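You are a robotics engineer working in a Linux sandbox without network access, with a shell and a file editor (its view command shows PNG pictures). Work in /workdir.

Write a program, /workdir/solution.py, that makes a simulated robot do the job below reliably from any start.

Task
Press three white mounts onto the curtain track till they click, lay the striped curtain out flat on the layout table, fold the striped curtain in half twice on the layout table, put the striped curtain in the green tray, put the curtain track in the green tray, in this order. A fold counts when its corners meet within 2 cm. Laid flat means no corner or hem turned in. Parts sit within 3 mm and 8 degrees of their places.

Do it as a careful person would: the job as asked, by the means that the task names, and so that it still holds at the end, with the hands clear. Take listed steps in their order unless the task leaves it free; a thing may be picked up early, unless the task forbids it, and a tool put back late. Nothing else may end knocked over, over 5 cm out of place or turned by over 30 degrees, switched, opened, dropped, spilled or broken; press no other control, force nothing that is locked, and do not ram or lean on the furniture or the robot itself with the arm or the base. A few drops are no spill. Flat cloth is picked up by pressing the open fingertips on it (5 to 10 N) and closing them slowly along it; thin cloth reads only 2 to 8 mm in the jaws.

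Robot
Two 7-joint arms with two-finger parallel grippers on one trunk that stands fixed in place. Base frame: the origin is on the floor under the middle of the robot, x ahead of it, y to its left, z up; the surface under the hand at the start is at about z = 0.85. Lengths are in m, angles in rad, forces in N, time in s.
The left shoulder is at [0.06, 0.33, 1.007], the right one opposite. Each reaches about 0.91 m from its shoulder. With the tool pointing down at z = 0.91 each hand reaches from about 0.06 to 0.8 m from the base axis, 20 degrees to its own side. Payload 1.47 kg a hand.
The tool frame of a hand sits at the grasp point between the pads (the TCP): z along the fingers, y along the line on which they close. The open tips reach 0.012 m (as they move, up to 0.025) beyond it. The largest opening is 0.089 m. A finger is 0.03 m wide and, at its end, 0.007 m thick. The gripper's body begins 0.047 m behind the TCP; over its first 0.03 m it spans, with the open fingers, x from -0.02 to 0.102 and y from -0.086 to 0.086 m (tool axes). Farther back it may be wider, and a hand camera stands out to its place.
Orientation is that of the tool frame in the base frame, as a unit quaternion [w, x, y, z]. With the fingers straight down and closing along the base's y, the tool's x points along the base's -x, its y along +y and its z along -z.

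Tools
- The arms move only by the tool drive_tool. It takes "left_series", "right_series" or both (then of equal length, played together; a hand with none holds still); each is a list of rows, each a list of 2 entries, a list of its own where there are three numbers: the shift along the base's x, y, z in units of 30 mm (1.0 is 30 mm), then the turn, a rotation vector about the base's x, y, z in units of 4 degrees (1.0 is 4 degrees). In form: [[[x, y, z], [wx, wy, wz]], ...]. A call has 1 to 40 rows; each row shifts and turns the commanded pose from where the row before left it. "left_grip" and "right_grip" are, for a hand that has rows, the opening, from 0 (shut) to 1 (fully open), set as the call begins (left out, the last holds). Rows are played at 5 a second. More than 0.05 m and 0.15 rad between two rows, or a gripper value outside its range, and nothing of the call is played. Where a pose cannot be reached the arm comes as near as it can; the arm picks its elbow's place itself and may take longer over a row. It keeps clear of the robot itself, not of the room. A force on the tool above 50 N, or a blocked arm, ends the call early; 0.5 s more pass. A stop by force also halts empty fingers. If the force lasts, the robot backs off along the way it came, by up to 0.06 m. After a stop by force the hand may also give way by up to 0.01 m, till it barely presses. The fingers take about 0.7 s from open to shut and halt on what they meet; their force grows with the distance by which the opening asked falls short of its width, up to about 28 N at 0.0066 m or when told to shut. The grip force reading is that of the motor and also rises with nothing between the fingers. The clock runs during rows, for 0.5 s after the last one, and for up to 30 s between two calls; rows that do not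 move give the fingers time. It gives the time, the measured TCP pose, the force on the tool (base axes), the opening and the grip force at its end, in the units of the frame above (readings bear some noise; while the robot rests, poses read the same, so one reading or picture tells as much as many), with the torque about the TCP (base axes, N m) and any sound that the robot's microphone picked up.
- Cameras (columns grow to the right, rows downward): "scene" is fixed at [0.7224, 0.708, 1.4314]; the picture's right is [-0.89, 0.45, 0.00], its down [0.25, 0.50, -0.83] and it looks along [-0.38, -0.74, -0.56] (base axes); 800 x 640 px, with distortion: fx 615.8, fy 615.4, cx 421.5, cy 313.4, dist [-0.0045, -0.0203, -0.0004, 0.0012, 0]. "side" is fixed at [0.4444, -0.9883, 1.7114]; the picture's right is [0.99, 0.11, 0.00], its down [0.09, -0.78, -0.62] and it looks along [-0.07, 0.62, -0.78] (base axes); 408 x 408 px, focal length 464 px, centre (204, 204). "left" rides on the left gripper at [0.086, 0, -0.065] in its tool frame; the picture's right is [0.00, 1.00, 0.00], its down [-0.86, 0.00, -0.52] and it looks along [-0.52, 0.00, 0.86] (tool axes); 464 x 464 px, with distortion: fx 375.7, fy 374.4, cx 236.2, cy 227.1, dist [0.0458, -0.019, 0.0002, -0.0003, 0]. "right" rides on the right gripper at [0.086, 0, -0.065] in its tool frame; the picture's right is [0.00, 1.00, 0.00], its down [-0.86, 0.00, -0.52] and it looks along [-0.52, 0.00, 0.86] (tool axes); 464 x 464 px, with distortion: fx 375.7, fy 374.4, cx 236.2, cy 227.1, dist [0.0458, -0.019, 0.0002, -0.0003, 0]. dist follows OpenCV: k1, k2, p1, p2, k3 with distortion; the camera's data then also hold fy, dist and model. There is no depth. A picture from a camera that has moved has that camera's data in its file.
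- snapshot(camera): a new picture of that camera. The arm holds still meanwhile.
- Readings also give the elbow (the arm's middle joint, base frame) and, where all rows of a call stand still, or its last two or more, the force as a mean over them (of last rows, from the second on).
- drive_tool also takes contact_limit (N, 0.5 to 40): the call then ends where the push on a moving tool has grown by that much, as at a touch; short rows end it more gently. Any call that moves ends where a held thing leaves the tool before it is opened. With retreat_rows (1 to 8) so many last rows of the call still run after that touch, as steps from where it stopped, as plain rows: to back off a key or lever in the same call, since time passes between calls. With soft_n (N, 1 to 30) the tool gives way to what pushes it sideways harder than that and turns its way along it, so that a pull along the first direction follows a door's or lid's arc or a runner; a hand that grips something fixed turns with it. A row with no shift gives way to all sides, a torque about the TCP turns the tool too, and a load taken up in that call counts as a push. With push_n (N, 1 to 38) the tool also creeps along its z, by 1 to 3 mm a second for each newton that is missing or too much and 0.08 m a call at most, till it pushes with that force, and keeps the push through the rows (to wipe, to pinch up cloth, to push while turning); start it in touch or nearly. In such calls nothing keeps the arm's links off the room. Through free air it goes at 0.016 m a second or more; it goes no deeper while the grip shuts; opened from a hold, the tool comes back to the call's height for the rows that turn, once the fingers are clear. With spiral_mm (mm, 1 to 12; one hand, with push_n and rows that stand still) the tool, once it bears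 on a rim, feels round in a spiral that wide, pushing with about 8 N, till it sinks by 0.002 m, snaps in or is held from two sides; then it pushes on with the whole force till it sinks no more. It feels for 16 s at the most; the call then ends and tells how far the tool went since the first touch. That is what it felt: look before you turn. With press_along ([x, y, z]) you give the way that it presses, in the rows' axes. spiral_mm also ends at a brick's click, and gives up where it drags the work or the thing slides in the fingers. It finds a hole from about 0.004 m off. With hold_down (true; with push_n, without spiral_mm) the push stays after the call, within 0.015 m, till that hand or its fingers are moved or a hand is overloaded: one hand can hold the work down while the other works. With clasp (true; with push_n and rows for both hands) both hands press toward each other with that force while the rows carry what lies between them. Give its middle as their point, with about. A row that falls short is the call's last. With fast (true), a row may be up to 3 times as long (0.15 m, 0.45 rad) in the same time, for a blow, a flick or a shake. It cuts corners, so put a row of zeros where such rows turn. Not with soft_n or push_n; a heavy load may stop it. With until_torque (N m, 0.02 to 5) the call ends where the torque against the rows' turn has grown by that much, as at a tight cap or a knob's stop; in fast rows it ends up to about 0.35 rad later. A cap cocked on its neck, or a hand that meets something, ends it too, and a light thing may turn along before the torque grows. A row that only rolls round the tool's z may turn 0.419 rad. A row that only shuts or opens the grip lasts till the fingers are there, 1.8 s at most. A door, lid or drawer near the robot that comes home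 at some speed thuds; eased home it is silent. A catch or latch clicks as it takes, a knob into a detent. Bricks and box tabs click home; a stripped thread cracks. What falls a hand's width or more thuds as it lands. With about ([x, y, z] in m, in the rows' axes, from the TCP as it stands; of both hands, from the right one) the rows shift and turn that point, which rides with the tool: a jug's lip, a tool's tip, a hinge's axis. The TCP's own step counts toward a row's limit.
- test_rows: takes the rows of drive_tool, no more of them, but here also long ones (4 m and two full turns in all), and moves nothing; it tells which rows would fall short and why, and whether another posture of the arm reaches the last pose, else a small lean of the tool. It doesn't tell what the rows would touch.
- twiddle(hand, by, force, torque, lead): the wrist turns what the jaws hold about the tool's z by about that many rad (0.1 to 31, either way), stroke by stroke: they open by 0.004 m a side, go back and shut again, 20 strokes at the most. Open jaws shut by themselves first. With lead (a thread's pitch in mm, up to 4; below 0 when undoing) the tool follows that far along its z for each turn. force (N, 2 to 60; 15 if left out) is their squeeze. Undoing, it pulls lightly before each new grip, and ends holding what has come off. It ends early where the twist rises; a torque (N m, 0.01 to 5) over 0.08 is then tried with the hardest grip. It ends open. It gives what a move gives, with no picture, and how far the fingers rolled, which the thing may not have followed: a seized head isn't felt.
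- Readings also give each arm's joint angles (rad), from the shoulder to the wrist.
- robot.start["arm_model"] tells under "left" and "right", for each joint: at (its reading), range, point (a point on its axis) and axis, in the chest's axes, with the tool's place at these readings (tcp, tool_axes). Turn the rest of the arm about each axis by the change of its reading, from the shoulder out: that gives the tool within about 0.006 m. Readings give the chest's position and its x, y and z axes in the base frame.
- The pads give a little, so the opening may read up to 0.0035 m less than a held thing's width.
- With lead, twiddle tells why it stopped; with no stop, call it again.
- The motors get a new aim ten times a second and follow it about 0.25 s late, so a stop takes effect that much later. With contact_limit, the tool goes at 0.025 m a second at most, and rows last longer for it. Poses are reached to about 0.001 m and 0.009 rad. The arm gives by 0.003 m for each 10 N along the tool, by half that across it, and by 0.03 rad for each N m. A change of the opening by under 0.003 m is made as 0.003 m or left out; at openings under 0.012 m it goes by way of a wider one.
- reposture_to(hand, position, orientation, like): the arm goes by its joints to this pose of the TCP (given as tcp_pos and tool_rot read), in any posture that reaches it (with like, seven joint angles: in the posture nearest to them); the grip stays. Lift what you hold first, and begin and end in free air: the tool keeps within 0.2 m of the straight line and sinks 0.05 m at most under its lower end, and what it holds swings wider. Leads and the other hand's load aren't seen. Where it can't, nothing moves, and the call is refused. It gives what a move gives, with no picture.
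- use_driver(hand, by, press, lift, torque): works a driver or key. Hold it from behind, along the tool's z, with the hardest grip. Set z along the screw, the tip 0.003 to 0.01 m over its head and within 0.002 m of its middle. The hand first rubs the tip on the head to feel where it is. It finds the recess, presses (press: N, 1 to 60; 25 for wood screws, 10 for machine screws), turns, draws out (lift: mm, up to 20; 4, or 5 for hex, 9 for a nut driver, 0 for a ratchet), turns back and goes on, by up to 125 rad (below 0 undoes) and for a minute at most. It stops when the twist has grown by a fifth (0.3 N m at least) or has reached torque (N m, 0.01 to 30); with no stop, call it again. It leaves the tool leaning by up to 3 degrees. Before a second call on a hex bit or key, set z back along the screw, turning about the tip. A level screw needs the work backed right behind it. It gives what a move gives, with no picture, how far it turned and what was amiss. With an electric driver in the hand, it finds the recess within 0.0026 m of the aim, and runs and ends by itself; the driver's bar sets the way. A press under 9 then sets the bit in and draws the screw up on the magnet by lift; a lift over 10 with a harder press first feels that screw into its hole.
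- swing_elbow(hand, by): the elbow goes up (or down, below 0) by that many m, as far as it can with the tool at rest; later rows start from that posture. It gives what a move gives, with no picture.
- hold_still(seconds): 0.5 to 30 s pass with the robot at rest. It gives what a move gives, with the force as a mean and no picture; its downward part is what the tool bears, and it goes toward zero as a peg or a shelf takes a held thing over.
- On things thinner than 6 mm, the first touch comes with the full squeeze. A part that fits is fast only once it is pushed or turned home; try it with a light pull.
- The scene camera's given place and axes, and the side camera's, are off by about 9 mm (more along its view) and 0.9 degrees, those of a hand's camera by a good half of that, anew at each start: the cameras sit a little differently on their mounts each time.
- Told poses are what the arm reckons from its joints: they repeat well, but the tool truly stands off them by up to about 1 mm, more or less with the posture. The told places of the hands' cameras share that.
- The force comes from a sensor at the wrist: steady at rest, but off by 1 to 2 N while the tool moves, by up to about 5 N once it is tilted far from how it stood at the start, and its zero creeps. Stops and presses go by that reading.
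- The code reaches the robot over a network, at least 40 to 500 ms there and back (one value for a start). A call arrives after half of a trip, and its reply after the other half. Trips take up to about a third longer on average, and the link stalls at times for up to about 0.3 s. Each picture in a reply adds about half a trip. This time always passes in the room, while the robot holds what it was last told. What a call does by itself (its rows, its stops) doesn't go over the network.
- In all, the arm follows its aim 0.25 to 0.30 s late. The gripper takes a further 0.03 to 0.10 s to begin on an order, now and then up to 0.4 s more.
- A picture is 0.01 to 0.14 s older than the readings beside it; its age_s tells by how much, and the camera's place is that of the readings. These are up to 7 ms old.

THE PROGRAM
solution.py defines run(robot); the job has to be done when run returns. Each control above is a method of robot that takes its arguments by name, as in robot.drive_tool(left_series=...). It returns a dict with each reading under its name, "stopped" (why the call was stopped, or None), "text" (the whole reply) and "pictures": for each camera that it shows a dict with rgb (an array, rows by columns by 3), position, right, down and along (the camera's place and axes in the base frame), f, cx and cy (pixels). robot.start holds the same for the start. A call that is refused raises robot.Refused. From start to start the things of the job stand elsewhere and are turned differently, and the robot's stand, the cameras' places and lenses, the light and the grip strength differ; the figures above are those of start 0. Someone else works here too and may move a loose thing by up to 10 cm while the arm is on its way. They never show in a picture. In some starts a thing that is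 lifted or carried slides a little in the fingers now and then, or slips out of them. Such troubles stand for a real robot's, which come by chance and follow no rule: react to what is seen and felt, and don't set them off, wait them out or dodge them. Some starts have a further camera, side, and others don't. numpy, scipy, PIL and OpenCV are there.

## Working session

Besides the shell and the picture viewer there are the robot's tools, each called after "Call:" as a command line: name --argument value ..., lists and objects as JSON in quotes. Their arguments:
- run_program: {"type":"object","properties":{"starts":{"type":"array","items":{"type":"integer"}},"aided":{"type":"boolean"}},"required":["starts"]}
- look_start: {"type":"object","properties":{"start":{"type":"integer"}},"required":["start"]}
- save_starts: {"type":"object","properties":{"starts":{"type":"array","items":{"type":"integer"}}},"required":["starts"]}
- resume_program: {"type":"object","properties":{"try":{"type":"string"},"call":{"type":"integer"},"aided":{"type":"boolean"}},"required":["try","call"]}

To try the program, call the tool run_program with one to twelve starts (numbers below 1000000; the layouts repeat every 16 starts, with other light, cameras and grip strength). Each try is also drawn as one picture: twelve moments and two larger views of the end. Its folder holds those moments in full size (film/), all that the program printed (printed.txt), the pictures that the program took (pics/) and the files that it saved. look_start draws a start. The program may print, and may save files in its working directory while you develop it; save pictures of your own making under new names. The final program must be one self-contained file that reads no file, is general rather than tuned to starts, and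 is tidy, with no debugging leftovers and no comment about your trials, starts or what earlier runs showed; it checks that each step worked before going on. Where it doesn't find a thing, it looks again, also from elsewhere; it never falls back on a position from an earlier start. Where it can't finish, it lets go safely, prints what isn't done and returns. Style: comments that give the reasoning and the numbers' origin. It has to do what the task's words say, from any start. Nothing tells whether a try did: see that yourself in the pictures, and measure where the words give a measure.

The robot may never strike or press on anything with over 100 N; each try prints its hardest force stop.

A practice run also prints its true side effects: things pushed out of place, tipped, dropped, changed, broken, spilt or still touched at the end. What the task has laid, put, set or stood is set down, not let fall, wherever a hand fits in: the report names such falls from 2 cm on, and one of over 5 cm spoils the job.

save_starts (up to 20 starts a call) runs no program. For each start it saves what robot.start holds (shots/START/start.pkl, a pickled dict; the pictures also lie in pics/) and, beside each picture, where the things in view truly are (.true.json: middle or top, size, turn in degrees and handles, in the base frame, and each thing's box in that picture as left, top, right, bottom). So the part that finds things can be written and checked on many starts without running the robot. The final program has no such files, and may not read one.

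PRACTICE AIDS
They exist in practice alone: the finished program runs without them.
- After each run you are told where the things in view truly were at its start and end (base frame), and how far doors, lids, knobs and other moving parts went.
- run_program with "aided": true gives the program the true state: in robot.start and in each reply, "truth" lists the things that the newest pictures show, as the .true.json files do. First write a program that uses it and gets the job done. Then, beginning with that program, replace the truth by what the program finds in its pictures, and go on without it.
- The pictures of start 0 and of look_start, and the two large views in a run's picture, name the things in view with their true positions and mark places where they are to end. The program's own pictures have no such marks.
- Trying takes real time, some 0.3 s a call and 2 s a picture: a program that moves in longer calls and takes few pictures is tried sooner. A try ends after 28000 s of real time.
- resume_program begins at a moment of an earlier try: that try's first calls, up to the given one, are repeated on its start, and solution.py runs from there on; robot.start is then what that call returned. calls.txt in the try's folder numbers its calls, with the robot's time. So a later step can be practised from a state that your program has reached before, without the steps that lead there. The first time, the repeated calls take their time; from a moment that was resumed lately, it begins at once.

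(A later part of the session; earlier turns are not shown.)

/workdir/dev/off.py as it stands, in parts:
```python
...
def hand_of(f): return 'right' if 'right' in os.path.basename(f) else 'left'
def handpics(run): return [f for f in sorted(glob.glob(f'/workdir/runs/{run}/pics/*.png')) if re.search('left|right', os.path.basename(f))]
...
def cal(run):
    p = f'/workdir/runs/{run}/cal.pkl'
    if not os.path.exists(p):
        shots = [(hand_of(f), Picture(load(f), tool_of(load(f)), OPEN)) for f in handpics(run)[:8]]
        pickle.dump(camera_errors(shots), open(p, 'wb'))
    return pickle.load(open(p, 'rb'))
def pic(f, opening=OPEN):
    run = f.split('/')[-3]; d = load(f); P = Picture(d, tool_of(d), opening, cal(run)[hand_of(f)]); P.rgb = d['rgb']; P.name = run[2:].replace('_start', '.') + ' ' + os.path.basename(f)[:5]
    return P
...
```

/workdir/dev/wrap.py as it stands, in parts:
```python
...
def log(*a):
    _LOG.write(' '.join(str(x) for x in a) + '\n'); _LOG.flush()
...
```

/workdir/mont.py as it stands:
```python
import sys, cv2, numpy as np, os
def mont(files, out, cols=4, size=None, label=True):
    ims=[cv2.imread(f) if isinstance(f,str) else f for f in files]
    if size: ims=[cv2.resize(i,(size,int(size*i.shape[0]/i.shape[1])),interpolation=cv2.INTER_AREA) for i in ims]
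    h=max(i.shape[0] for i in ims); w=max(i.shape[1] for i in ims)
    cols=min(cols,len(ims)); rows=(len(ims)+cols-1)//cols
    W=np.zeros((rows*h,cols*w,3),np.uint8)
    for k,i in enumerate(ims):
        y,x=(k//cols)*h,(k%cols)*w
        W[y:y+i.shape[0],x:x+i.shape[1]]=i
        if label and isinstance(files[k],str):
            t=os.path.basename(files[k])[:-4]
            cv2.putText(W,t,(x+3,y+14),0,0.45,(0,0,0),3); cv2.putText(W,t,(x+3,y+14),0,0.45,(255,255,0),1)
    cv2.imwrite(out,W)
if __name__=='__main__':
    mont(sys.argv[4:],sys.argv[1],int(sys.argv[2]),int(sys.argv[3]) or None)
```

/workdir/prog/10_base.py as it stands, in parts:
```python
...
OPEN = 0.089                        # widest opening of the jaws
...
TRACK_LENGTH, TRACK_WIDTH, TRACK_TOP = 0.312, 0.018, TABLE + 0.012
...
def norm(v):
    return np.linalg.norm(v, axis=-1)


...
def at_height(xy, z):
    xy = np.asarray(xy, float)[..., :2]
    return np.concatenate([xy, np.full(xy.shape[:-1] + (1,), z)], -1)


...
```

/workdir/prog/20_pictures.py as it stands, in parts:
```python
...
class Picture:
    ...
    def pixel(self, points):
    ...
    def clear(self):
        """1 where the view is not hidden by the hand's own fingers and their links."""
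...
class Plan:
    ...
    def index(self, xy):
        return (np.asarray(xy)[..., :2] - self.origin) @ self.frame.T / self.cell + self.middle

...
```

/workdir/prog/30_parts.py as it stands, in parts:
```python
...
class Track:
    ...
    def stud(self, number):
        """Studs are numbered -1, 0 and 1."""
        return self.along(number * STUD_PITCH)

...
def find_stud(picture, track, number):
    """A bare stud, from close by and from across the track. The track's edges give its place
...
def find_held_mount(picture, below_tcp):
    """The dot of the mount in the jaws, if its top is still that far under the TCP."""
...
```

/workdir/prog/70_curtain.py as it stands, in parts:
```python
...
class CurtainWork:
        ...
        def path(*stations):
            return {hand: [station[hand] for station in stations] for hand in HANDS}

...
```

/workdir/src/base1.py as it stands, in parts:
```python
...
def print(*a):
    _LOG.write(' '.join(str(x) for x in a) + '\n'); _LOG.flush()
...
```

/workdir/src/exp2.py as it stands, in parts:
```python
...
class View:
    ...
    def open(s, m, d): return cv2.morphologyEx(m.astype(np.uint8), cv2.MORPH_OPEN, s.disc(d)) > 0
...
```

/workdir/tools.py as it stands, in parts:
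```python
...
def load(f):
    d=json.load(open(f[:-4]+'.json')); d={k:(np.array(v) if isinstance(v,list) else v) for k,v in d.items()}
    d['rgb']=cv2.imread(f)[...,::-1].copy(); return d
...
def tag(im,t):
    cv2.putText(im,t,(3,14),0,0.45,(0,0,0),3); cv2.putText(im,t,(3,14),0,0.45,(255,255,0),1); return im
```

```bash
cd /workdir; ls runs/007_start0/pics | tr '\n' ' ' | sed 's/[0-9]*_[a-z]*.json//g'; echo; for n in 1 2 5 7 8 11; do echo == $n; python3 dev/ls.py 007_start$n -m | grep -v "find_\|> take\|fit_one\|> seat" | cut -c1-215 | head -42; done | head -150
```

```text
 000_left.png  000_right.png  000_scene.png  000_side.png  001_left.png  002_right.png  004_left.png  005_right.png  008_left.png  009_right.png  011_left.png  012_right.png  015_left.png  016_right.png  020_left.png  033_left.png  034_right.png  038_left.png  043_left.png  045_left.png  054_left.png  060_left.png  061_right.png  065_left.png  071_left.png  073_left.png  081_left.png  087_left.png  088_right.png  091_right.png  097_right.png  100_right.png  109_left.png  110_right.png  114_right.png  118_right.png  121_right.png  130_right.png  135_left.png  136_right.png  140_right.png  143_left.png  144_right.png  148_right.png  151_left.png  152_right.png  155_right.png  159_left.png  160_right.png  163_right.png  167_left.png  168_right.png  171_right.png  175_left.png  176_right.png  179_right.png 
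== 1
    T track [.598 .0 .86]; [.696 .197 .861]; [.638 .317 .861]; [.628 .263 .861];
14 < scene [.5977 .0004] 1.0765 loose [[.6967 .1972] [.6283 .2629] [.6377 .317 ]] bare [-1 0 1] edge .2040
14 > move_track [.56 . ] 1.5707
    T track [.56 -.001 .86]; [.696 .197 .861]; [.638 .317 .861]; [.628 .263 .861];
29 < scene [ .5619 -.0015] 1.5706 loose [[.6971 .1971] [.6381 .3167] [.6289 .2628]] bare [-1 0 1] edge .2060
 [37 drive l18 {} t=52] STOP l the held thing left the tool; the commanded pose is now the | l [.5864 .0984 .9201] F[.0 -.3 .1] w.0 gf15.9 
    T track [.56 -.001 .86]; [.696 .197 .861]; [.602 .158 .861]; [.628 .263 .861];
37 < seat False
41 < scene [ .5617 -.0016] 1.5717 loose [[.6968 .1969] [.6285 .2626] [.6021 .1576]] bare [-1 0 1] edge .2040
 [50 drive l16 {} t=73] STOP l the held thing left the tool; the commanded pose is now the | l [.5656 -.0018 .9198] F[.4 .5 -.1] w.0 gf21.1 
    T track [.56 -.001 .86]; [.696 .197 .861]; [.602 .158 .861]; [.588 .046 .861] y-137.0 t71;
50 < seat False
63 < scene [ .5609 -.0017] 1.5827 loose [[.6968 .1969] [.6025 .1576]] bare [-1 0 1] edge .2040
    T track [.56 -.001 .86]; [.696 .197 .861]; [.55 -.064 .903]; [.588 .046 .861] y-137.0 t71;
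75 < seat False
75 > stand_mount left [.6023 .1579 .8789] yaw=3.1435 [ .  -.004]
    T track [.56 -.001 .86]; [.696 .197 .861]; [.479 -.06 .861]; [.588 .046 .861] y-137.0 t71;
93 < scene [ .5619 -.0016] 1.5707 loose [[.6968 .1971] [ .4796 -.061 ]] bare [-1 0 1] edge .2040
    T track [.56 -.001 .86]; [.696 .197 .861]; [.537 -.117 .903]; [.588 .046 .861] y-137.0 t71;
107 > press right [ .5607 -.1155 .8917] yaw=-3.1455 
    T track [.56 -.001 .86]; [.696 .197 .861]; [.56 -.116 .874]; [.588 .046 .861] y-137.0 t71;
 [109 drive r5 {push_n: 25 soft_n: 2} t=151] heard: snap | r [.5626 -.1149 .8917] F[-2.0 -1.0 22.8] w.0256 gf28.5
    T track [.562 .0 .86]; [.696 .197 .861]; [.563 -.115 .873]; [.588 .046 .861] y-137.0 t71;
109 PRESSRESULT 1 1
125 < scene [ .5641 -.0009] 1.5804 loose [[.697  .1971]] bare [0 1] edge .2060
    T track [.562 .0 .86]; [.54 -.001 .903]; [.563 -.115 .873]; [.588 .046 .861] y-137.0 t71;
138 > press left [.5637 .0037 .8915] yaw=3.1555 
    T track [.562 -.001 .86]; [.564 .004 .881] y-67.0 t1; [.563 -.116 .873]; [.588 .046 .861] y-137.0 t71;
142 PRESSRESULT 1 0
    T track [.572 -.009 .86]; [.568 .005 .876] y-67.0 t4; [.574 -.124 .873]; [.594 .046 .861] y-141.0 t74;
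    T track [.572 -.009 .86]; [.568 .005 .873]; [.574 -.124 .873]; [.594 .046 .861] y-141.0 t74;
158 < scene [ .5711 -.0092] 1.5874 loose [] bare [0 1] edge .2040
159 END cpu 25.0772
== 2
    T track [.623 -.159 .86]; [.613 .039 .861]; [.697 -.12 .861]; [.51 .138 .861];
14 < scene [ .6237 -.1573] 1.5153 loose [[.613 .04 ] [.5103 .1383] [ .6962 -.1181]] bare [-1 0 1] edge .2080
14 > move_track [ .5  -.12] .5235
    T track [.498 -.12 .86]; [.613 .039 .861]; [.697 -.12 .861]; [.51 .138 .861];
30 < scene [ .4989 -.1211] .5294 loose [[.613  .0401] [.5104 .1386] [ .6962 -.1183]] bare [-1 0 1] edge .2080
    T track [.498 -.12 .86]; [.613 .039 .861]; [.697 -.12 .861]; [.387 -.157 .903];
44 > press left [ .3973 -.1775 .8911] yaw=2.1060 
    T track [.497 -.12 .86]; [.613 .039 .861]; [.697 -.12 .861]; [.398 -.177 .874];
 [47 drive l5 {push_n: 25} t=73] heard: snap | l [.3955 -.1799 .8909] F[-3.8 5.8 24.7] w.0257 gf28.2
    T track [.495 -.123 .86]; [.613 .039 .861]; [.697 -.12 .861]; [.395 -.18 .873];
47 PRESSRESULT 2 1
54 < scene [ .4968 -.1234] .5238 loose [[.6131 .0403] [ .6962 -.1181]] bare [0 1] edge .2060
    T track [.496 -.123 .86]; [.486 -.102 .902]; [.697 -.12 .861]; [.396 -.18 .873];
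67 > press left [ .4958 -.1213 .8909] yaw=2.0971 
    T track [.496 -.121 .86]; [.496 -.122 .879]; [.697 -.12 .861]; [.395 -.178 .873];
 [69 drive l1 {push_n: 25 spiral_mm: 3} t=102] STOP l it sank and bears again or is held from two sides; the comm the left tool went since the first touch: [.0004 .0007 -.006] heard: snap | l [.4965 -.1211 .8913] F[
    T track [.497 -.122 .86]; [.497 -.122 .873]; [.697 -.12 .861]; [.396 -.178 .873];
69 PRESSRESULT 2 1
76 < scene [ .4981 -.1223] .5153 loose [[ .6964 -.118 ]] bare [1] edge .2080
    T track [.497 -.122 .86]; [.497 -.122 .873]; [.699 -.046 .861]; [.397 -.178 .873];
    T track [.497 -.122 .86]; [.497 -.122 .873]; [.699 -.037 .861]; [.397 -.178 .873];
83 < scene [ .4977 -.1225] .5152 loose [[ .6986 -.0363]] bare [1] edge .2060
99 < scene [ .4977 -.1225] .5152 loose [] bare [1] edge .2080
100 END cpu 14.1809
== 5
    T track [.646 .013 .86]; [.45 -.033 .861]; [.704 .223 .861]; [.41 .095 .861];
14 < scene [.6434 .0125] 1.3130 loose [[.7022 .2218] [.4093 .0945] [ .4497 -.0329]] bare [-1 0 1] edge .198
14 > move_track [.56 . ] 1.5707
    T track [.646 .013 .86]; [.45 -.033 .861]; [.704 .223 .861];
    T track [.561 .003 .86]; [.45 -.033 .861]; [.704 .223 .861];
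    T track [.561 .003 .86]; [.45 -.033 .861]; [.704 .223 .861]; [.41 .095 .861];
32 < scene [.5624 .0023] 1.5693 loose [[.703  .2214] [.4099 .094 ] [ .4502 -.0323]] bare [-1 0 1] edge .278
    T track [.561 .003 .86]; [.539 -.113 .903]; [.704 .223 .861]; [.41 .095 .861];
45 > press right [ .5575 -.1073 .8909] yaw=-3.1375 
    T track [.561 .003 .86]; [.559 -.108 .881]; [.704 .223 .861]; [.41 .095 .861];
49 PRESSRESULT 1 0
    T track [.575 .002 .86]; [.562 -.109 .872] y78.0 t43; [.704 .223 .861]; [.41 .095 .861];
    T track [.575 -.003 .86]; [.557 -.108 .862] y88.0 t75; [.704 .223 .861]; [.41 .095 .861];
65 < scene [ .5759 -.0037] 1.5966 loose [[.7026 .2223] [.4098 .0946]] bare [-1 0 1] edge .2
    T track [.575 -.003 .86]; [.557 -.108 .862] y88.0 t75; [.704 .223 .861];
    T track [.575 -.003 .86]; [.557 -.108 .862] y88.0 t75; [.59 -.038 .904];
81 > press left [ .5773 -.1172 .8913] yaw=3.1055 
85 PRESSRESULT 1 0
    T track [.577 -.006 .86]; [.552 -.109 .861] y87.0 t74; [.59 -.043 .872] y-124.0 t17;
    T track [.575 .002 .86]; [.552 -.109 .861] y87.0 t74; [.6 -.035 .861] y-98.0 t74; [.41 .095 .861];
101 < scene [.5755 .0019] 1.5703 loose [[.4093 .0949]] bare [-1 0 1] edge .198
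    T track [.575 .002 .86]; [.552 -.109 .861] y87.0 t74; [.6 -.035 .861] y-98.0 t74; [.413 .099 .861] y-109.0 t3;
    T track [.575 .002 .86]; [.553 -.113 .862] y86.0 t73; [.6 -.035 .861] y-98.0 t74; [.55 -.114 .903] y-79.0 t4;
115 > press left [ .5745 -.114  .892 ] yaw=3.1435 
    T track [.576 -.001 .86]; [.554 -.128 .862] y-16.0 t73; [.598 -.028 .861] y-116.0 t72; [.58 -.103 .88] y-79.0 t4;
 [117 drive l1 {push_n: 25 spiral_mm: 4} t=166] STOP l it sank and bears again or is held from two sides; the comm the left tool went since the first touch: [.0014 .0197 -.0083] | l [.582 -.084 .8896] F[-.1 -.2 1.0]
    T track [.576 -.003 .86]; [.554 -.13 .861] y-28.0 t74; [.598 -.025 .862] y-135.0 t75; [.582 -.083 .873];
119 PRESSRESULT 1 0
    T track [.576 -.003 .86]; [.554 -.136 .862] y-53.0 t74; [.599 -.026 .861] y-128.0 t74;
    T track [.576 -.003 .86]; [.554 -.136 .862] y-53.0 t74; [.599 -.026 .861] y-128.0 t74; [.577 -.087 .875] y-91.0 t10;
135 < scene [.5637 .0503] 1.8226 loose [[ .5762 -.0806]] bare [-1 0 1] edge .2
151 < scene [.5641 .0508] 1.8280 loose [] bare [-1 0 1] edge .198
152 END cpu 24.9799
== 7
    T track [.58 .003 .86]; [.679 .287 .861]; [.641 .124 .861]; [.691 .358 .861];
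14 < scene [.5805 .0029] .5273 loose [[.6416 .124 ] [.691  .3577] [.679  .2872]] bare [-1 0 1] edge .252
14 > move_track [.54 . ] .0
    T track [.541 .001 .86]; [.679 .287 .861]; [.641 .124 .861]; [.691 .358 .861];
29 < scene [.5417 .0005] -.0011 loose [[.6414 .124 ] [.6909 .3577] [.6789 .2871]] bare [-1 0 1] edge .252
    T track [.541 .001 .86]; [.679 .287 .861]; [.427 .027 .902]; [.691 .358 .861];
43 > press left [.4249 .0008 .8912] yaw=1.5736 
    T track [.54 .001 .86]; [.679 .287 .861]; [.425 .001 .874]; [.691 .358 .861];
 [45 drive l6 {} t=58] heard: snap | l [.4248 .0008 .8913] F[-.3 1.2 16.5] w.0256 gf26.6
46 PRESSRESULT 3 1
53 < scene [.5405 .0006] -.0014 loose [[.6909 .3577] [.6788 .2872]] bare [0 1] edge .252
    T track [.54 .001 .86]; [.54 .027 .904]; [.425 .001 .873]; [.691 .358 .861];
66 > press left [ .5402 -.0002 .8914] yaw=1.5679 
 [70 drive l5 {push_n: 35} t=90] heard: snap | l [.5402 -.001 .8867] F[-7.5 5.9 34.8] w.0252 gf26.7
    T track [.541 .0 .86]; [.541 .0 .873]; [.426 .001 .873]; [.691 .358 .861];
70 PRESSRESULT 3 1
86 < scene [ .5398 -. ] -.0012 loose [[.6907 .3576]] bare [-1 1] edge .252
 [95 drive l18 {} t=120] STOP l the held thing left the tool; the commanded pose is now the | l [.6646 .3015 .9212] F[-.2 .1 -.5] w.0 gf21.8 
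95 < seat False
108 < scene [ .5395 -. ] -.0018 loose [[.6895 .3554]] bare [-1 1] edge .254
    T track [.539 .0 .86]; [.539 .0 .873]; [.424 .0 .873]; [.689 .355 .861];
    T track [.539 .0 .86]; [.539 .0 .873]; [.424 .0 .873]; [.425 .026 .903];
117 < seat False
117 > stand_mount left [.6897 .3541 .8789] yaw=3.1335 [-.002 . ]
    T track [.539 .0 .86]; [.539 .0 .873]; [.424 .0 .873]; [.421 .081 .861];
135 < scene [ .5394 -.0001] -.0025 loose [[.421  .0803]] bare [-1 1] edge .254
    T track [.539 .0 .86]; [.539 .0 .873]; [.424 .0 .873]; [.425 .027 .904];
146 < seat False
146 > stand_mount left [.4215 .0794 .879 ] yaw=2.6113 [ . -.]
    T track [.539 .0 .86]; [.539 .0 .873]; [.424 .0 .873]; [.42 .081 .861];
164 < scene [ .5397 -.0002] -.0013 loose [[.4206 .0807]] bare [-1 1] edge .252
    T track [.539 .0 .86]; [.539 .0 .873]; [.424 .0 .873]; [.425 .026 .903];
174 < seat False
174 > stand_mount left [.42  .0804 .879 ] yaw=2.6176 [-.0058 .0016]
    T track [.539 .0 .86]; [.539 .0 .873]; [.424 .0 .873]; [.42 .08 .861];
192 < scene [ .5408 -.0002] -.0020 loose [[.4208 .0799]] bare [-1 1] edge .254
    T track [.539 .0 .86]; [.539 .0 .873]; [.424 .0 .873]; [.426 .025 .903];
205 > press left [ .4341 -.0007 .891 ] yaw=1.5707 
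    T track [.54 -.001 .86]; [.54 -.001 .873]; [.425 -.001 .873]; [.437 -.002 .895] y146.0 t1;
 [208 drive l11 {} t=275] STOP l the force on the tool passed its limit at 52 N (the reading stops so far: 1 the hardest at 52 N | l [.4371 -.0038 .9091] F[-.9 .5 4.4] w.0252 gf27.1 
    T track [.542 -.001 .86]; [.542 -.001 .873]; [.427 -.004 .873]; [.437 -.003 .895] y146.0 t1;
210 PRESSRESULT 3 0
== 8
    T track [.549 .208 .86]; [.752 .315 .861]; [.633 .29 .861]; [.592 .111 .861];
14 < scene [.5491 .2072] 3.0572 loose [[.7515 .3147] [.5916 .1107] [.6334 .2902]] bare [-1 0 1] edge .2040
14 > move_track [.5  .09] 2.0943
    T track [.5 .089 .86]; [.752 .315 .861]; [.633 .29 .861]; [.592 .111 .861];
29 < scene [.5006 .0891] 2.0896 loose [[.7516 .3147] [.5919 .1103] [.6334 .2902]] bare [-1 0 1] edge .202
    T track [.5 .089 .86]; [.752 .315 .861]; [.536 -.024 .904]; [.592 .111 .861];
42 > press left [ .5581 -.0046 .8917] yaw=3.6533 
    T track [.5 .089 .86]; [.752 .315 .861]; [.558 -.005 .881] y-78.0 t1; [.592 .111 .861];
46 PRESSRESULT 0 0
    T track [.497 .083 .86]; [.752 .315 .861]; [.555 -.003 .877] y-74.0 t20; [.592 .111 .861];
    T track [.497 .082 .86]; [.752 .315 .861]; [.566 .003 .861] y-66.0 t73; [.592 .111 .861];
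62 < scene [.4977 .0822] 2.0706 loose [[.7516 .315 ] [.592  .1106]] bare [-1 0 1] edge .202
    T track [.497 .082 .86]; [.752 .315 .861]; [.566 .003 .861] y-66.0 t73; [.529 -.031 .903];
```

```bash
cd /workdir; python3 - <<'EOF'
s=open('dev/off.py').read()
s=s.replace("for f in handpics(run)[:8]]","for f in (handpics(run)[:8] if run < '007' else handpics(run)[2:10])]")
s+='''
def events(run):
    """snapshots of a dev run: dicts with n, file, opening, truth, before (trace lines before), after"""
    files = [f for f in handpics(run) if not os.path.basename(f).startswith('000')]; out = []; w = {'l': OPEN, 'r': OPEN}; stage = []; cur = None
    for l in open(f'/workdir/runs/{run}/log.txt'):
        m = re.match(r'\\[(\\d+) (\\w+)', l)
        if m:
            cur = None
            for h in ('left', 'right'):
                g = re.search(h + r"_grip': ([\\d.]+)", l)
                if g: w[h[0]] = float(g.group(1)) * OPEN
            for h, v in re.findall(r'\\| ([lr]) \\[[^\\]]*\\] F\\[[^\\]]*\\] w([\\d.]+)', l): w[h] = float(v)
            if m.group(2) == 'snaps' and 'scene' not in l:
                f = files[len(out)]; cur = dict(n=int(m.group(1)), file=f, opening=w[hand_of(f)[0]], after=[], stage=stage[-1] if stage else '', run=run, mounts=[], track=None, curtain=None); out.append(cur)
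        elif l.startswith('   T curtain'):
            if cur: cur['curtain'] = np.array(ast.literal_eval(l[l.index('[['):l.index(']]') + 2]))
        elif l.startswith('   T'):
            for name, c, y, t in re.findall(r'(track|mount) (\\[[^\\]]*\\]) y(\\S+) t(\\d+)', l) if cur else []:
                v = (np.array(ast.literal_eval(c)), math.radians(float(y)), int(t))
                if name == 'track': cur['track'] = v
                else: cur['mounts'].append(v)
        else:
            if l.startswith('>') and not l.startswith('> find'): stage.append(l.split()[1])
            if cur: cur['after'].append(l.strip())
    return out
def epic(e):
    p = pic(e['file'], e['opening']); p.name = e['run'][1:].replace('_start', '.') + ' %d' % e['n']; return p
def runs(*prefixes): return [os.path.basename(r) for p in prefixes for r in sorted(glob.glob(f'/workdir/runs/{p}_start*'), key=lambda r: int(r.split('start')[-1]))]
def nums(l): return np.array([float(x) for x in re.findall(r'-?\\d+\\.\\d*(?:e-?\\d+)?', l)])
'''
open('dev/off.py','w').write(s)
EOF
cat > dev/t10.py <<'EOF'
from off import *
ims = []; k = 0
for run in runs('007'):
    for e in events(run):
        st = [l for l in e['after'] if l.startswith('> find_stud')]
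        if not st: continue
        p = epic(e); v = nums(st[0]); tr = Track(v[:2], v[2]); num = int(st[0].split()[-1])
        T = Track(e['track'][0][:2], e['track'][1]); ts = min((T.stud(k) for k in (-1, 0, 1)), key=lambda s: norm(s - tr.stud(num)))
        tm = max(e['mounts'], key=lambda m: m[0][2])[0]
        s = find_stud(p, tr, num); d = find_held_mount(p, 0.007)
        es = None if s is None else ((s - ts) * 1000).round(1); ed = None if d is None else ((d - tm[:2]) * 1000).round(1)
        bad = s is None or d is None or norm(es) > 2.5 or norm(ed) > 2.5
        print(p.name, 'stud', es, 'dot', ed, 'tcp', ((p.tool.p - tm) * 1000).round(1), '*' if bad else '')
        if bad:
            im = p.rgb[..., ::-1].copy()
            for xy, z, c in ((s, TRACK_TOP, (0, 0, 255)), (d, p.tool.p[2] - 0.007, (0, 255, 0))):
                if xy is not None: cv2.drawMarker(im, tuple(p.pixel(at_height(xy, z)).round().astype(int).tolist()), c, 0, 7)
            ims.append(tag(im[130:464, 90:380].copy(), p.name))
mont(ims[:15], '/workdir/view/m.png', 5)
EOF
cd dev; python3 t10.py
```

```text
07.0 38 stud [-0.5 -0.3] dot [-0.7  1. ] tcp [-0.   0.3 18.4] 
07.0 61 stud [-1.3  0.7] dot [-0.6  1.6] tcp [-0.   1.3 18.6] 
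07.0 83 stud [ 0.  -1.5] dot [-0.2  0.9] tcp [ 0.7 -0.6 18.3] 
07.0 101 stud [ 2.4 -2.7] dot [ 3.  -5.4] tcp [ 1.5 -1.1 18.7] *
07.1 75 stud [ 0.3 -1.1] dot [ 0.2 -0.5] tcp [ 0.8  0.1 18.2] 
07.1 103 stud [ 0.2 -0.8] dot [ 1.  -0.8] tcp [ 0.4 -0.1 19.1] 
07.1 134 stud [0.3 3. ] dot [-0.3 -0.9] tcp [ 0.4 -0.5 18.3] *
07.2 40 stud [-1.4 -0.1] dot [-0.2 -0. ] tcp [-0.4  0.2 18.5] 
07.2 63 stud [-0.5  0.8] dot [-0.4 -0.4] tcp [-0.8  0.4 18.5] 
07.4 38 stud [-0.3 -0.6] dot [ 0.  -0.2] tcp [ 0.3 -1.1 18.2] 
07.4 63 stud [-0.4 -0.9] dot [ 0.1 -0.3] tcp [ 0.8 -1.8 17.5] 
07.4 85 stud [-0.3  0. ] dot [-0.2  0.4] tcp [ 0.8 -1.3 17.8] 
07.5 41 stud [-1.6  4.4] dot [0.1 0.7] tcp [-2.   0.6 17.8] *
07.5 77 stud [-0.4 -0.2] dot [ 1.6 -1.2] tcp [-0.7 -1.2 18.5] 
07.5 112 stud [-0.5 -0.7] dot [1.7 0.1] tcp [-0.  -0.3 19.3] 
07.6 38 stud [-1.   4.5] dot [ 0.6 -0.2] tcp [ 0.4 -0.2 18.1] *
07.6 62 stud [-0.8 -0.5] dot [ 0.5 -0.8] tcp [-0.3 -1.  17.6] 
07.6 102 stud [-0.8 -0.3] dot [ 0.3 -0.6] tcp [-0.8 -0.9 17.5] 
07.7 39 stud [-1.  -0.9] dot [ 0.1 -1.6] tcp [ 0.3 -0.8 18.8] 
07.7 63 stud [-0.3 -0.9] dot [-0.6 -1.3] tcp [-0.4 -1.3 17.8] 
07.7 117 stud None dot [-0.8 -0.6] tcp [-0.6 -0.9 18. ] *
07.7 146 stud None dot [-0.5 -1.3] tcp [-0.4 -2.3 17.8] *
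07.7 174 stud None dot [-0.3 -1.6] tcp [-0.1 -1.4 17.6] *
07.7 201 stud [ 9.5 -0.4] dot [-0.7 -1.2] tcp [-0.5 -1.1 18.5] *
07.8 38 stud [-1.2  4.5] dot [-0.5 -0.2] tcp [ 0.1 -0.  17.4] *
07.8 72 stud [1.1 1.9] dot [1.2 1.2] tcp [ 1.6  1.2 18.6] 
07.8 103 stud [0.4 0.8] dot [0.2 0.6] tcp [ 1.1  1.  18.4] 
07.9 40 stud [-0.2 -0.9] dot [-0.3 -1.4] tcp [-0.2 -1.4 18. ] 
07.9 63 stud [-0.4 -0.5] dot [-0.4 -0.2] tcp [-0.2  0.1 18.3] 
07.9 85 stud [-1.2  0. ] dot [-1.   0.1] tcp [-0.9 -0.7 17.9] 
07.10 38 stud [ 0.3 -0.4] dot [-0.2  0.6] tcp [-0.3 -0.1 17.3] 
07.10 60 stud [-0.1 -0.3] dot [-0.7 -0.9] tcp [-0.5 -1.3 18.1] 
07.10 85 stud [-0.2  0.5] dot [-0.1  1. ] tcp [-0.2  0.4 18. ] 
07.11 49 stud [0.9 0.2] dot [0.8 0.5] tcp [ 1.3  1.7 17.3] 
07.11 88 stud [-0.6 -1.1] dot [-0.6 -0. ] tcp [-0.1 -0.5 18.4] 
07.11 125 stud [-0.6 -0.7] dot [-0.7 -0.4] tcp [-0.1 -1.  17.8] 
```

View /workdir/view/m.png

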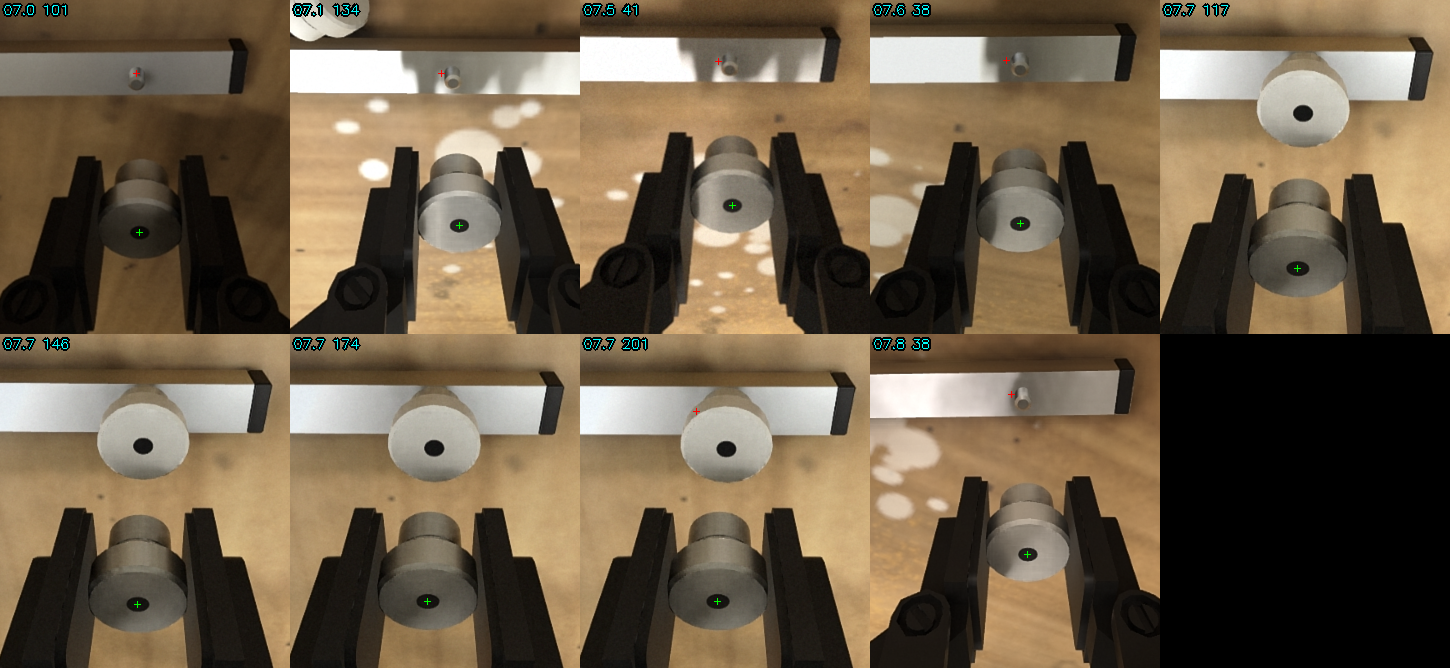

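```bash
cd /workdir/dev; cat > t11.py <<'EOF'
from off import *
E = {e['n']: e for e in events('007_start0')}; ims = []
for n in (81, 83, 99, 101, 116):
    e = E[n]; p = epic(e); d = load(e['file']); print(n, e['file'][-14:], d['position'], d.get('age_s'), d['f'], d['cx'], d['cy'], p.tool)
    ims.append(tag(p.rgb[..., ::-1].copy(), p.name))
print(cal('007_start0'))
for run, n in (('007_start7', 85), ('007_start2', 78), ('007_start2', 85)):
    e = {e['n']: e for e in events(run)}[n]; p = epic(e); ims.append(tag(p.rgb[..., ::-1].copy(), p.name))
mont(ims, '/workdir/view/m.png', 4, 400)
EOF
python3 t11.py
```

```text
81 /097_right.png [ 0.777  -0.0797  0.9437] 0.04 375.7 236.2 227.1 Pose(p=array([ 0.6936973 , -0.10202662,  0.87904795]), yaw=-2.8766823128626444, lean=array([-0.00489454,  0.00287225]))
83 /100_right.png [ 0.5944 -0.1524  0.9862] 0.033 375.7 236.2 227.1 Pose(p=array([ 0.57074679, -0.06962371,  0.9213475 ]), yaw=1.8506171397498552, lean=array([0.0014758 , 0.00201601]))
99 /118_right.png [0.6365 0.022  0.9446] 0.049 375.7 236.2 227.1 Pose(p=array([ 0.56155313, -0.02047038,  0.87981968]), yaw=-2.6264742239138754, lean=array([-0.00180384, -0.00168563]))
101 /121_right.png [ 0.5621 -0.0328  0.986 ] 0.05 375.7 236.2 227.1 Pose(p=array([ 0.58549725, -0.11605006,  0.92167667]), yaw=-1.2981192530130148, lean=array([ 0.00372573, -0.00685151]))Traceback (most recent call last):
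  File "/workdir/dev/t11.py", line 4, in <module>
    e = E[n]; p = epic(e); d = load(e['file']); print(n, e['file'][-14:], d['position'], d.get('age_s'), d['f'], d['cx'], d['cy'], p.tool)
        ~^^^
KeyError: 116
```

View /workdir/view/m.png

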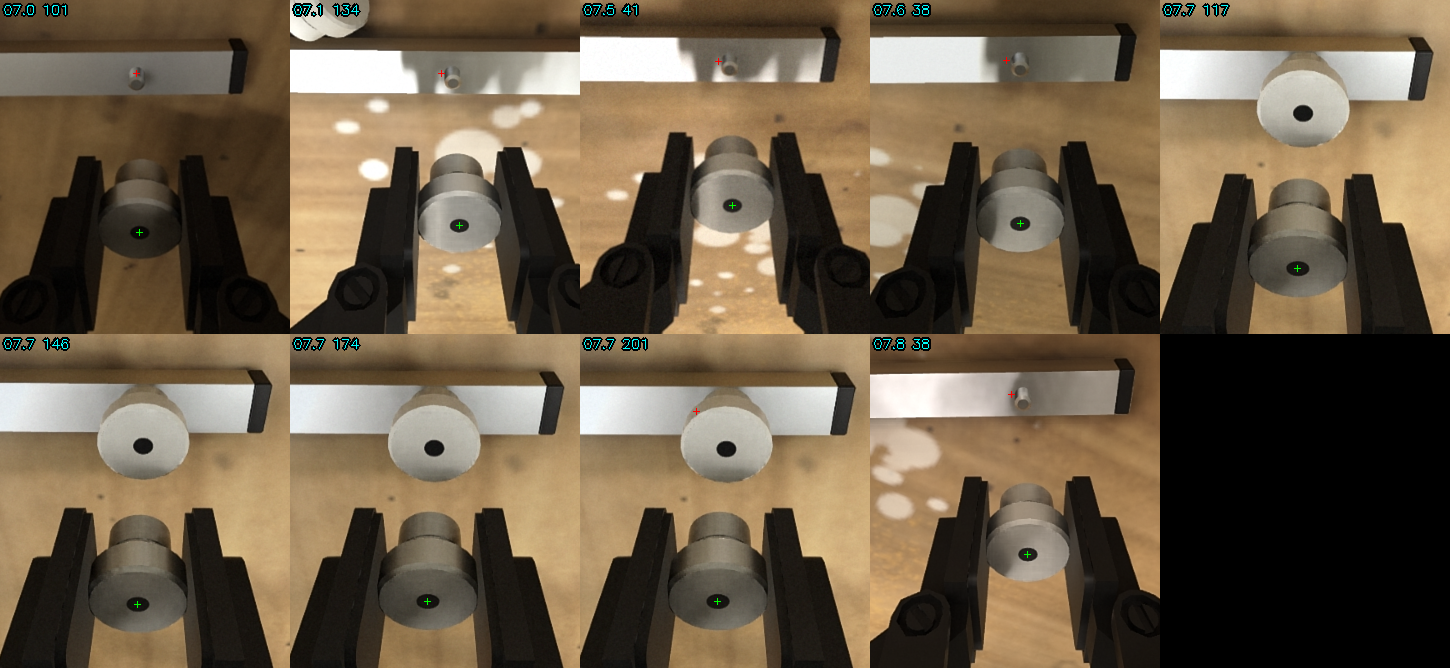

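```bash
cd /workdir/dev; cat > t11.py <<'EOF'
from off import *
def near(run, n): return min(events(run), key=lambda e: abs(e['n'] - n))
ims = []
for run, n in (('007_start0', 81), ('007_start0', 83), ('007_start0', 99), ('007_start0', 101), ('007_start0', 117), ('007_start7', 85), ('007_start2', 79), ('007_start2', 86)):
    e = near(run, n); p = epic(e); ims.append(tag(p.rgb[..., ::-1].copy(), p.name))
print(cal('007_start0'))
mont(ims, '/workdir/view/m.png', 4, 400)
EOF
python3 t11.py
```

```text
{'left': array([-0.00201654, -0.00374578,  0.0045358 ,  0.00695039, -0.00960733,
       -0.003578  ]), 'right': array([ 0.00387473, -0.00085951, -0.00833376,  0.00400329, -0.00974827,
        0.00529051])}
```

View /workdir/view/m.png

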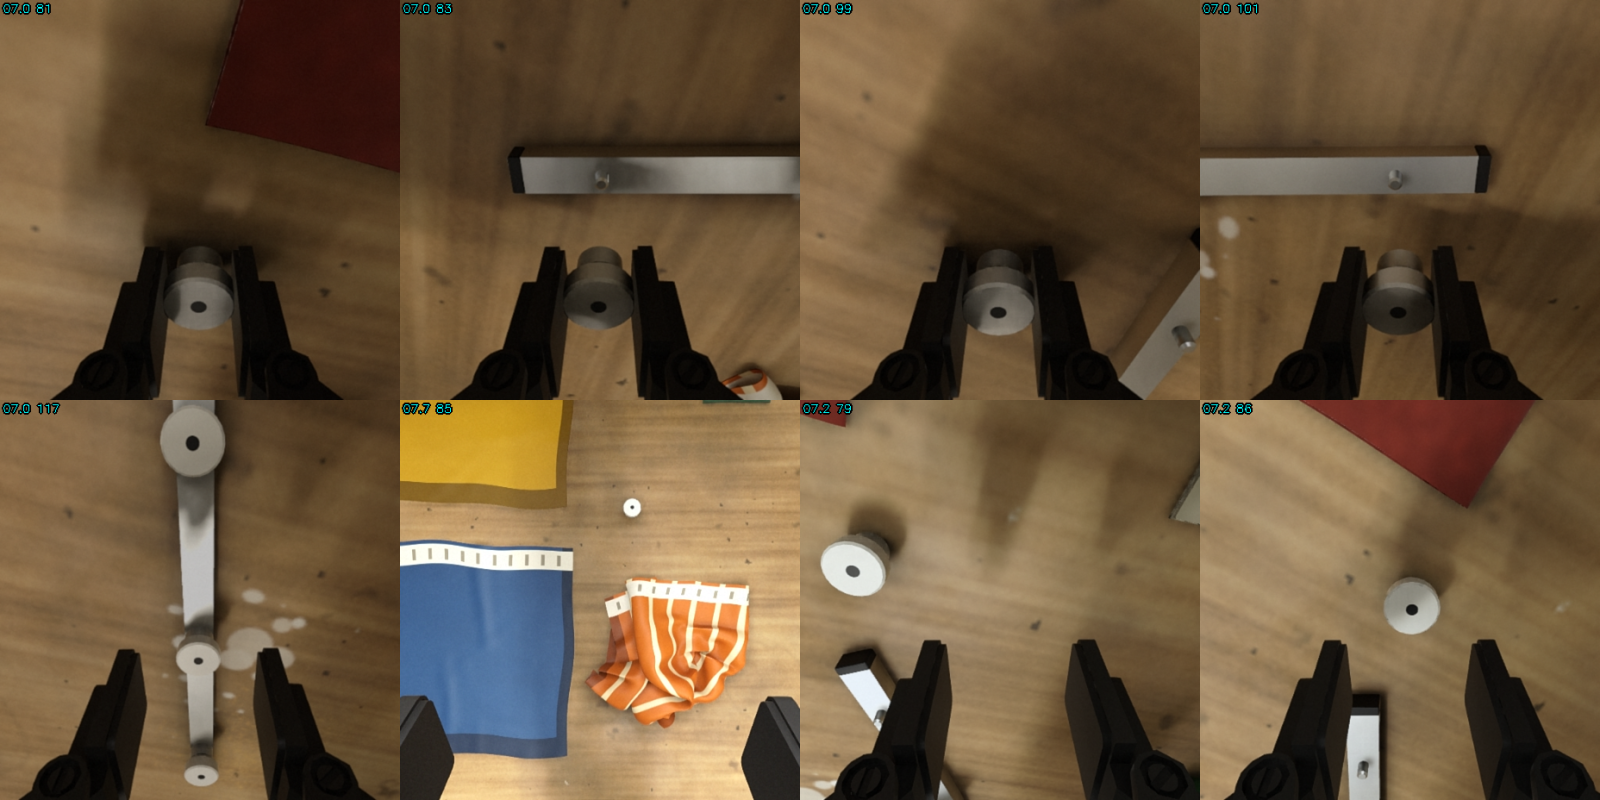

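```bash
cd /workdir; python3 dev/ls.py 007_start5 45 50 -am | cut -c1-260;  python3 dev/ls.py 007_start8 42 47 -am | cut -c1-260; python3 dev/ls.py 007_start11 1 140 -m | grep -v "> take\|fit_one\|> seat\|find_" | cut -c1-200; cd dev; cat > t12.py <<'EOF'
from off import *
ims = []
for run in runs('007'):
    done = []
    for e in events(run):
        p = None
        for c, y, t in e['mounts']:
            if t > 30 and c[2] < 0.866:
                p = p or epic(e); u, v = p.pixel(c); d = norm(p.position - c)
                if 25 < u < 440 and 25 < v < 440 and p.clear()[int(v), int(u)] and sum(norm(c - q) < 0.01 and abs(d - dd) < 0.1 for q, dd in done) < 1:
                    done.append((c, d)); s = int(375 * 0.1 / d)
                    ims.append(tag(cv2.resize(cv2.getRectSubPix(p.rgb[..., ::-1].copy(), (s, s), (u, v)), (200, 200), interpolation=cv2.INTER_CUBIC), p.name + ' t%d' % t))
print(len(ims)); mont(ims[:24], '/workdir/view/m.png', 8)
EOF
python3 t12.py
```

```text
 [45 drive r2 {} t=51] | r [.557 -.1066 .9019] F[-.3 .0 -.3] w.0255 gf28.2
45 > press right [ .5575 -.1073 .8909] yaw=-3.1375 
 [46 drive r1 {contact_limit: 4} t=52] STOP r touch | r [.5578 -.1069 .899] F[-.1 .0 .1] w.0255 gf28.0
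    T track [.561 .003 .86]; [.559 -.108 .881]; [.704 .223 .861]; [.41 .095 .861];
 [47 drive r1 {push_n: 25 spiral_mm: 4} t=69] the right tool went since the first touch: [.0003 -.0016 -.0021] | r [.5585 -.1085 .8968] F[-.5 .1 8.2] w.0255 gf28.3
    T track [.571 .002 .86]; [.561 -.109 .88] y72.0 t9; [.704 .223 .861]; [.41 .095 .861];
 [48 drive r5 {push_n: 25 soft_n: 2} t=70] | r [.5567 -.1091 .8866] F[-7.3 -1.8 21.2] w.0255 gf27.9
    T track [.575 .002 .86]; [.562 -.11 .872] y77.0 t41; [.704 .223 .861]; [.41 .095 .861];
 [49 drive r5 {push_n: 35 soft_n: 2} t=72] | r [.5568 -.109 .8863] F[-3.4 -1.3 34.0] w.0255 gf28.3
49 PRESSRESULT 1 0
 [50 snaps {camera: right} t=72]
 [42 drive l2 {} t=54] | l [.5586 -.0045 .9019] F[-.1 .1 .2] w.0255 gf25.3
42 > press left [ .5581 -.0046 .8917] yaw=3.6533 
 [43 drive l1 {contact_limit: 4} t=55] STOP l touch | l [.5589 -.0037 .8985] F[-.4 .0 .7] w.0255 gf24.9 
    T track [.5 .089 .86]; [.752 .315 .861]; [.558 -.005 .881] y-78.0 t1; [.592 .111 .861];
 [44 drive l1 {push_n: 25 spiral_mm: 4} t=73] the left tool went since the first touch: [-.0032 .0046 -.0053] | l [.5561 .0 .8931] F[-.7 1.0 17.5] w.0255 gf25.2
    T track [.496 .083 .86]; [.752 .315 .861]; [.554 -.003 .877] y-74.0 t20; [.592 .111 .861];
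 [45 drive l5 {push_n: 25} t=74] | l [.5562 .0 .893] F[-3.6 4.5 24.9] w.0255 gf25.1
 [46 drive l5 {push_n: 35} t=76] | l [.5566 -.0002 .8927] F[-8.7 8.5 35.3] w.0255 gf24.4
46 PRESSRESULT 0 0
 [47 snaps {camera: left} t=76]
    T track [.751 -.066 .86]; [.614 .13 .861]; [.503 -.06 .861]; [.663 .184 .861];
14 < scene [ .7496 -.0653] 1.0939 loose [[.6136 .1308] [.6624 .1843] [ .5031 -.0591]] bare [-1 0 1] edge .252
14 > move_track [.54 .03] 2.8797
 [21 drive r13 {} t=25] STOP r the held thing left the tool; the commanded pose is now th | r [.4991 .0405 .9229] F[.1 -.6 .1] w.0 gf21.5
    T track [.577 .015 .86]; [.614 .13 .861]; [.503 -.06 .861]; [.663 .184 .861];
25 < scene [.5771 .017 ] 3.0823 loose [[.6137 .1309] [.6625 .1845] [ .503  -.0593]] bare [-1 0 1] edge .252
25 > move_track [.54 .03] 2.8797
    T track [.54 .03 .86]; [.614 .13 .861]; [.503 -.06 .861]; [.663 .184 .861];
40 < scene [.5404 .0316] 2.8802 loose [[.6624 .1842] [.6137 .1306] [ .5031 -.0594]] bare [-1 0 1] edge .252
    T track [.54 .03 .86]; [.614 .13 .861]; [.644 -.023 .904]; [.663 .184 .861];
53 > press right [.6518 .001  .8909] yaw=-1.8345 
58 PRESSRESULT 3 0
    T track [.541 .031 .86]; [.614 .13 .861]; [.65 -.009 .873]; [.663 .184 .861];
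    T track [.546 .03 .86]; [.614 .13 .861]; [.638 -.065 .861] y-77.0 t180; [.663 .184 .861];
74 < scene [.5462 .0312] 2.8922 loose [[.6622 .1842] [.6134 .1306]] bare [-1 0 1] edge .252
    T track [.546 .03 .86]; [.663 .03 .903]; [.638 -.065 .861] y-77.0 t180; [.663 .184 .861];
92 > press left [.6571 .0003 .891 ] yaw=1.3354 
97 PRESSRESULT 3 0
    T track [.544 .009 .86]; [.658 .01 .869] y9.0 t1; [.638 -.065 .861] y-77.0 t180; [.663 .184 .861];
    T track [.544 .009 .86]; [.659 .011 .861]; [.638 -.065 .861] y-77.0 t180; [.663 .184 .861];
113 < scene [.5442 .0083] 2.9835 loose [[.6606 .0099] [.6642 .1831]] bare [-1 0 1] edge .252
    T track [.544 .009 .86]; [.659 .011 .861]; [.638 -.065 .861] y-77.0 t180; [.661 .027 .903] y54.0 t1;
129 > press left [ .6576 -.011  .8911] yaw=1.4845 
134 PRESSRESULT 3 0
    T track [.543 .004 .86]; [.658 .001 .861]; [.638 -.065 .861] y-77.0 t180; [.659 .009 .883] y53.0 t1;
13
```

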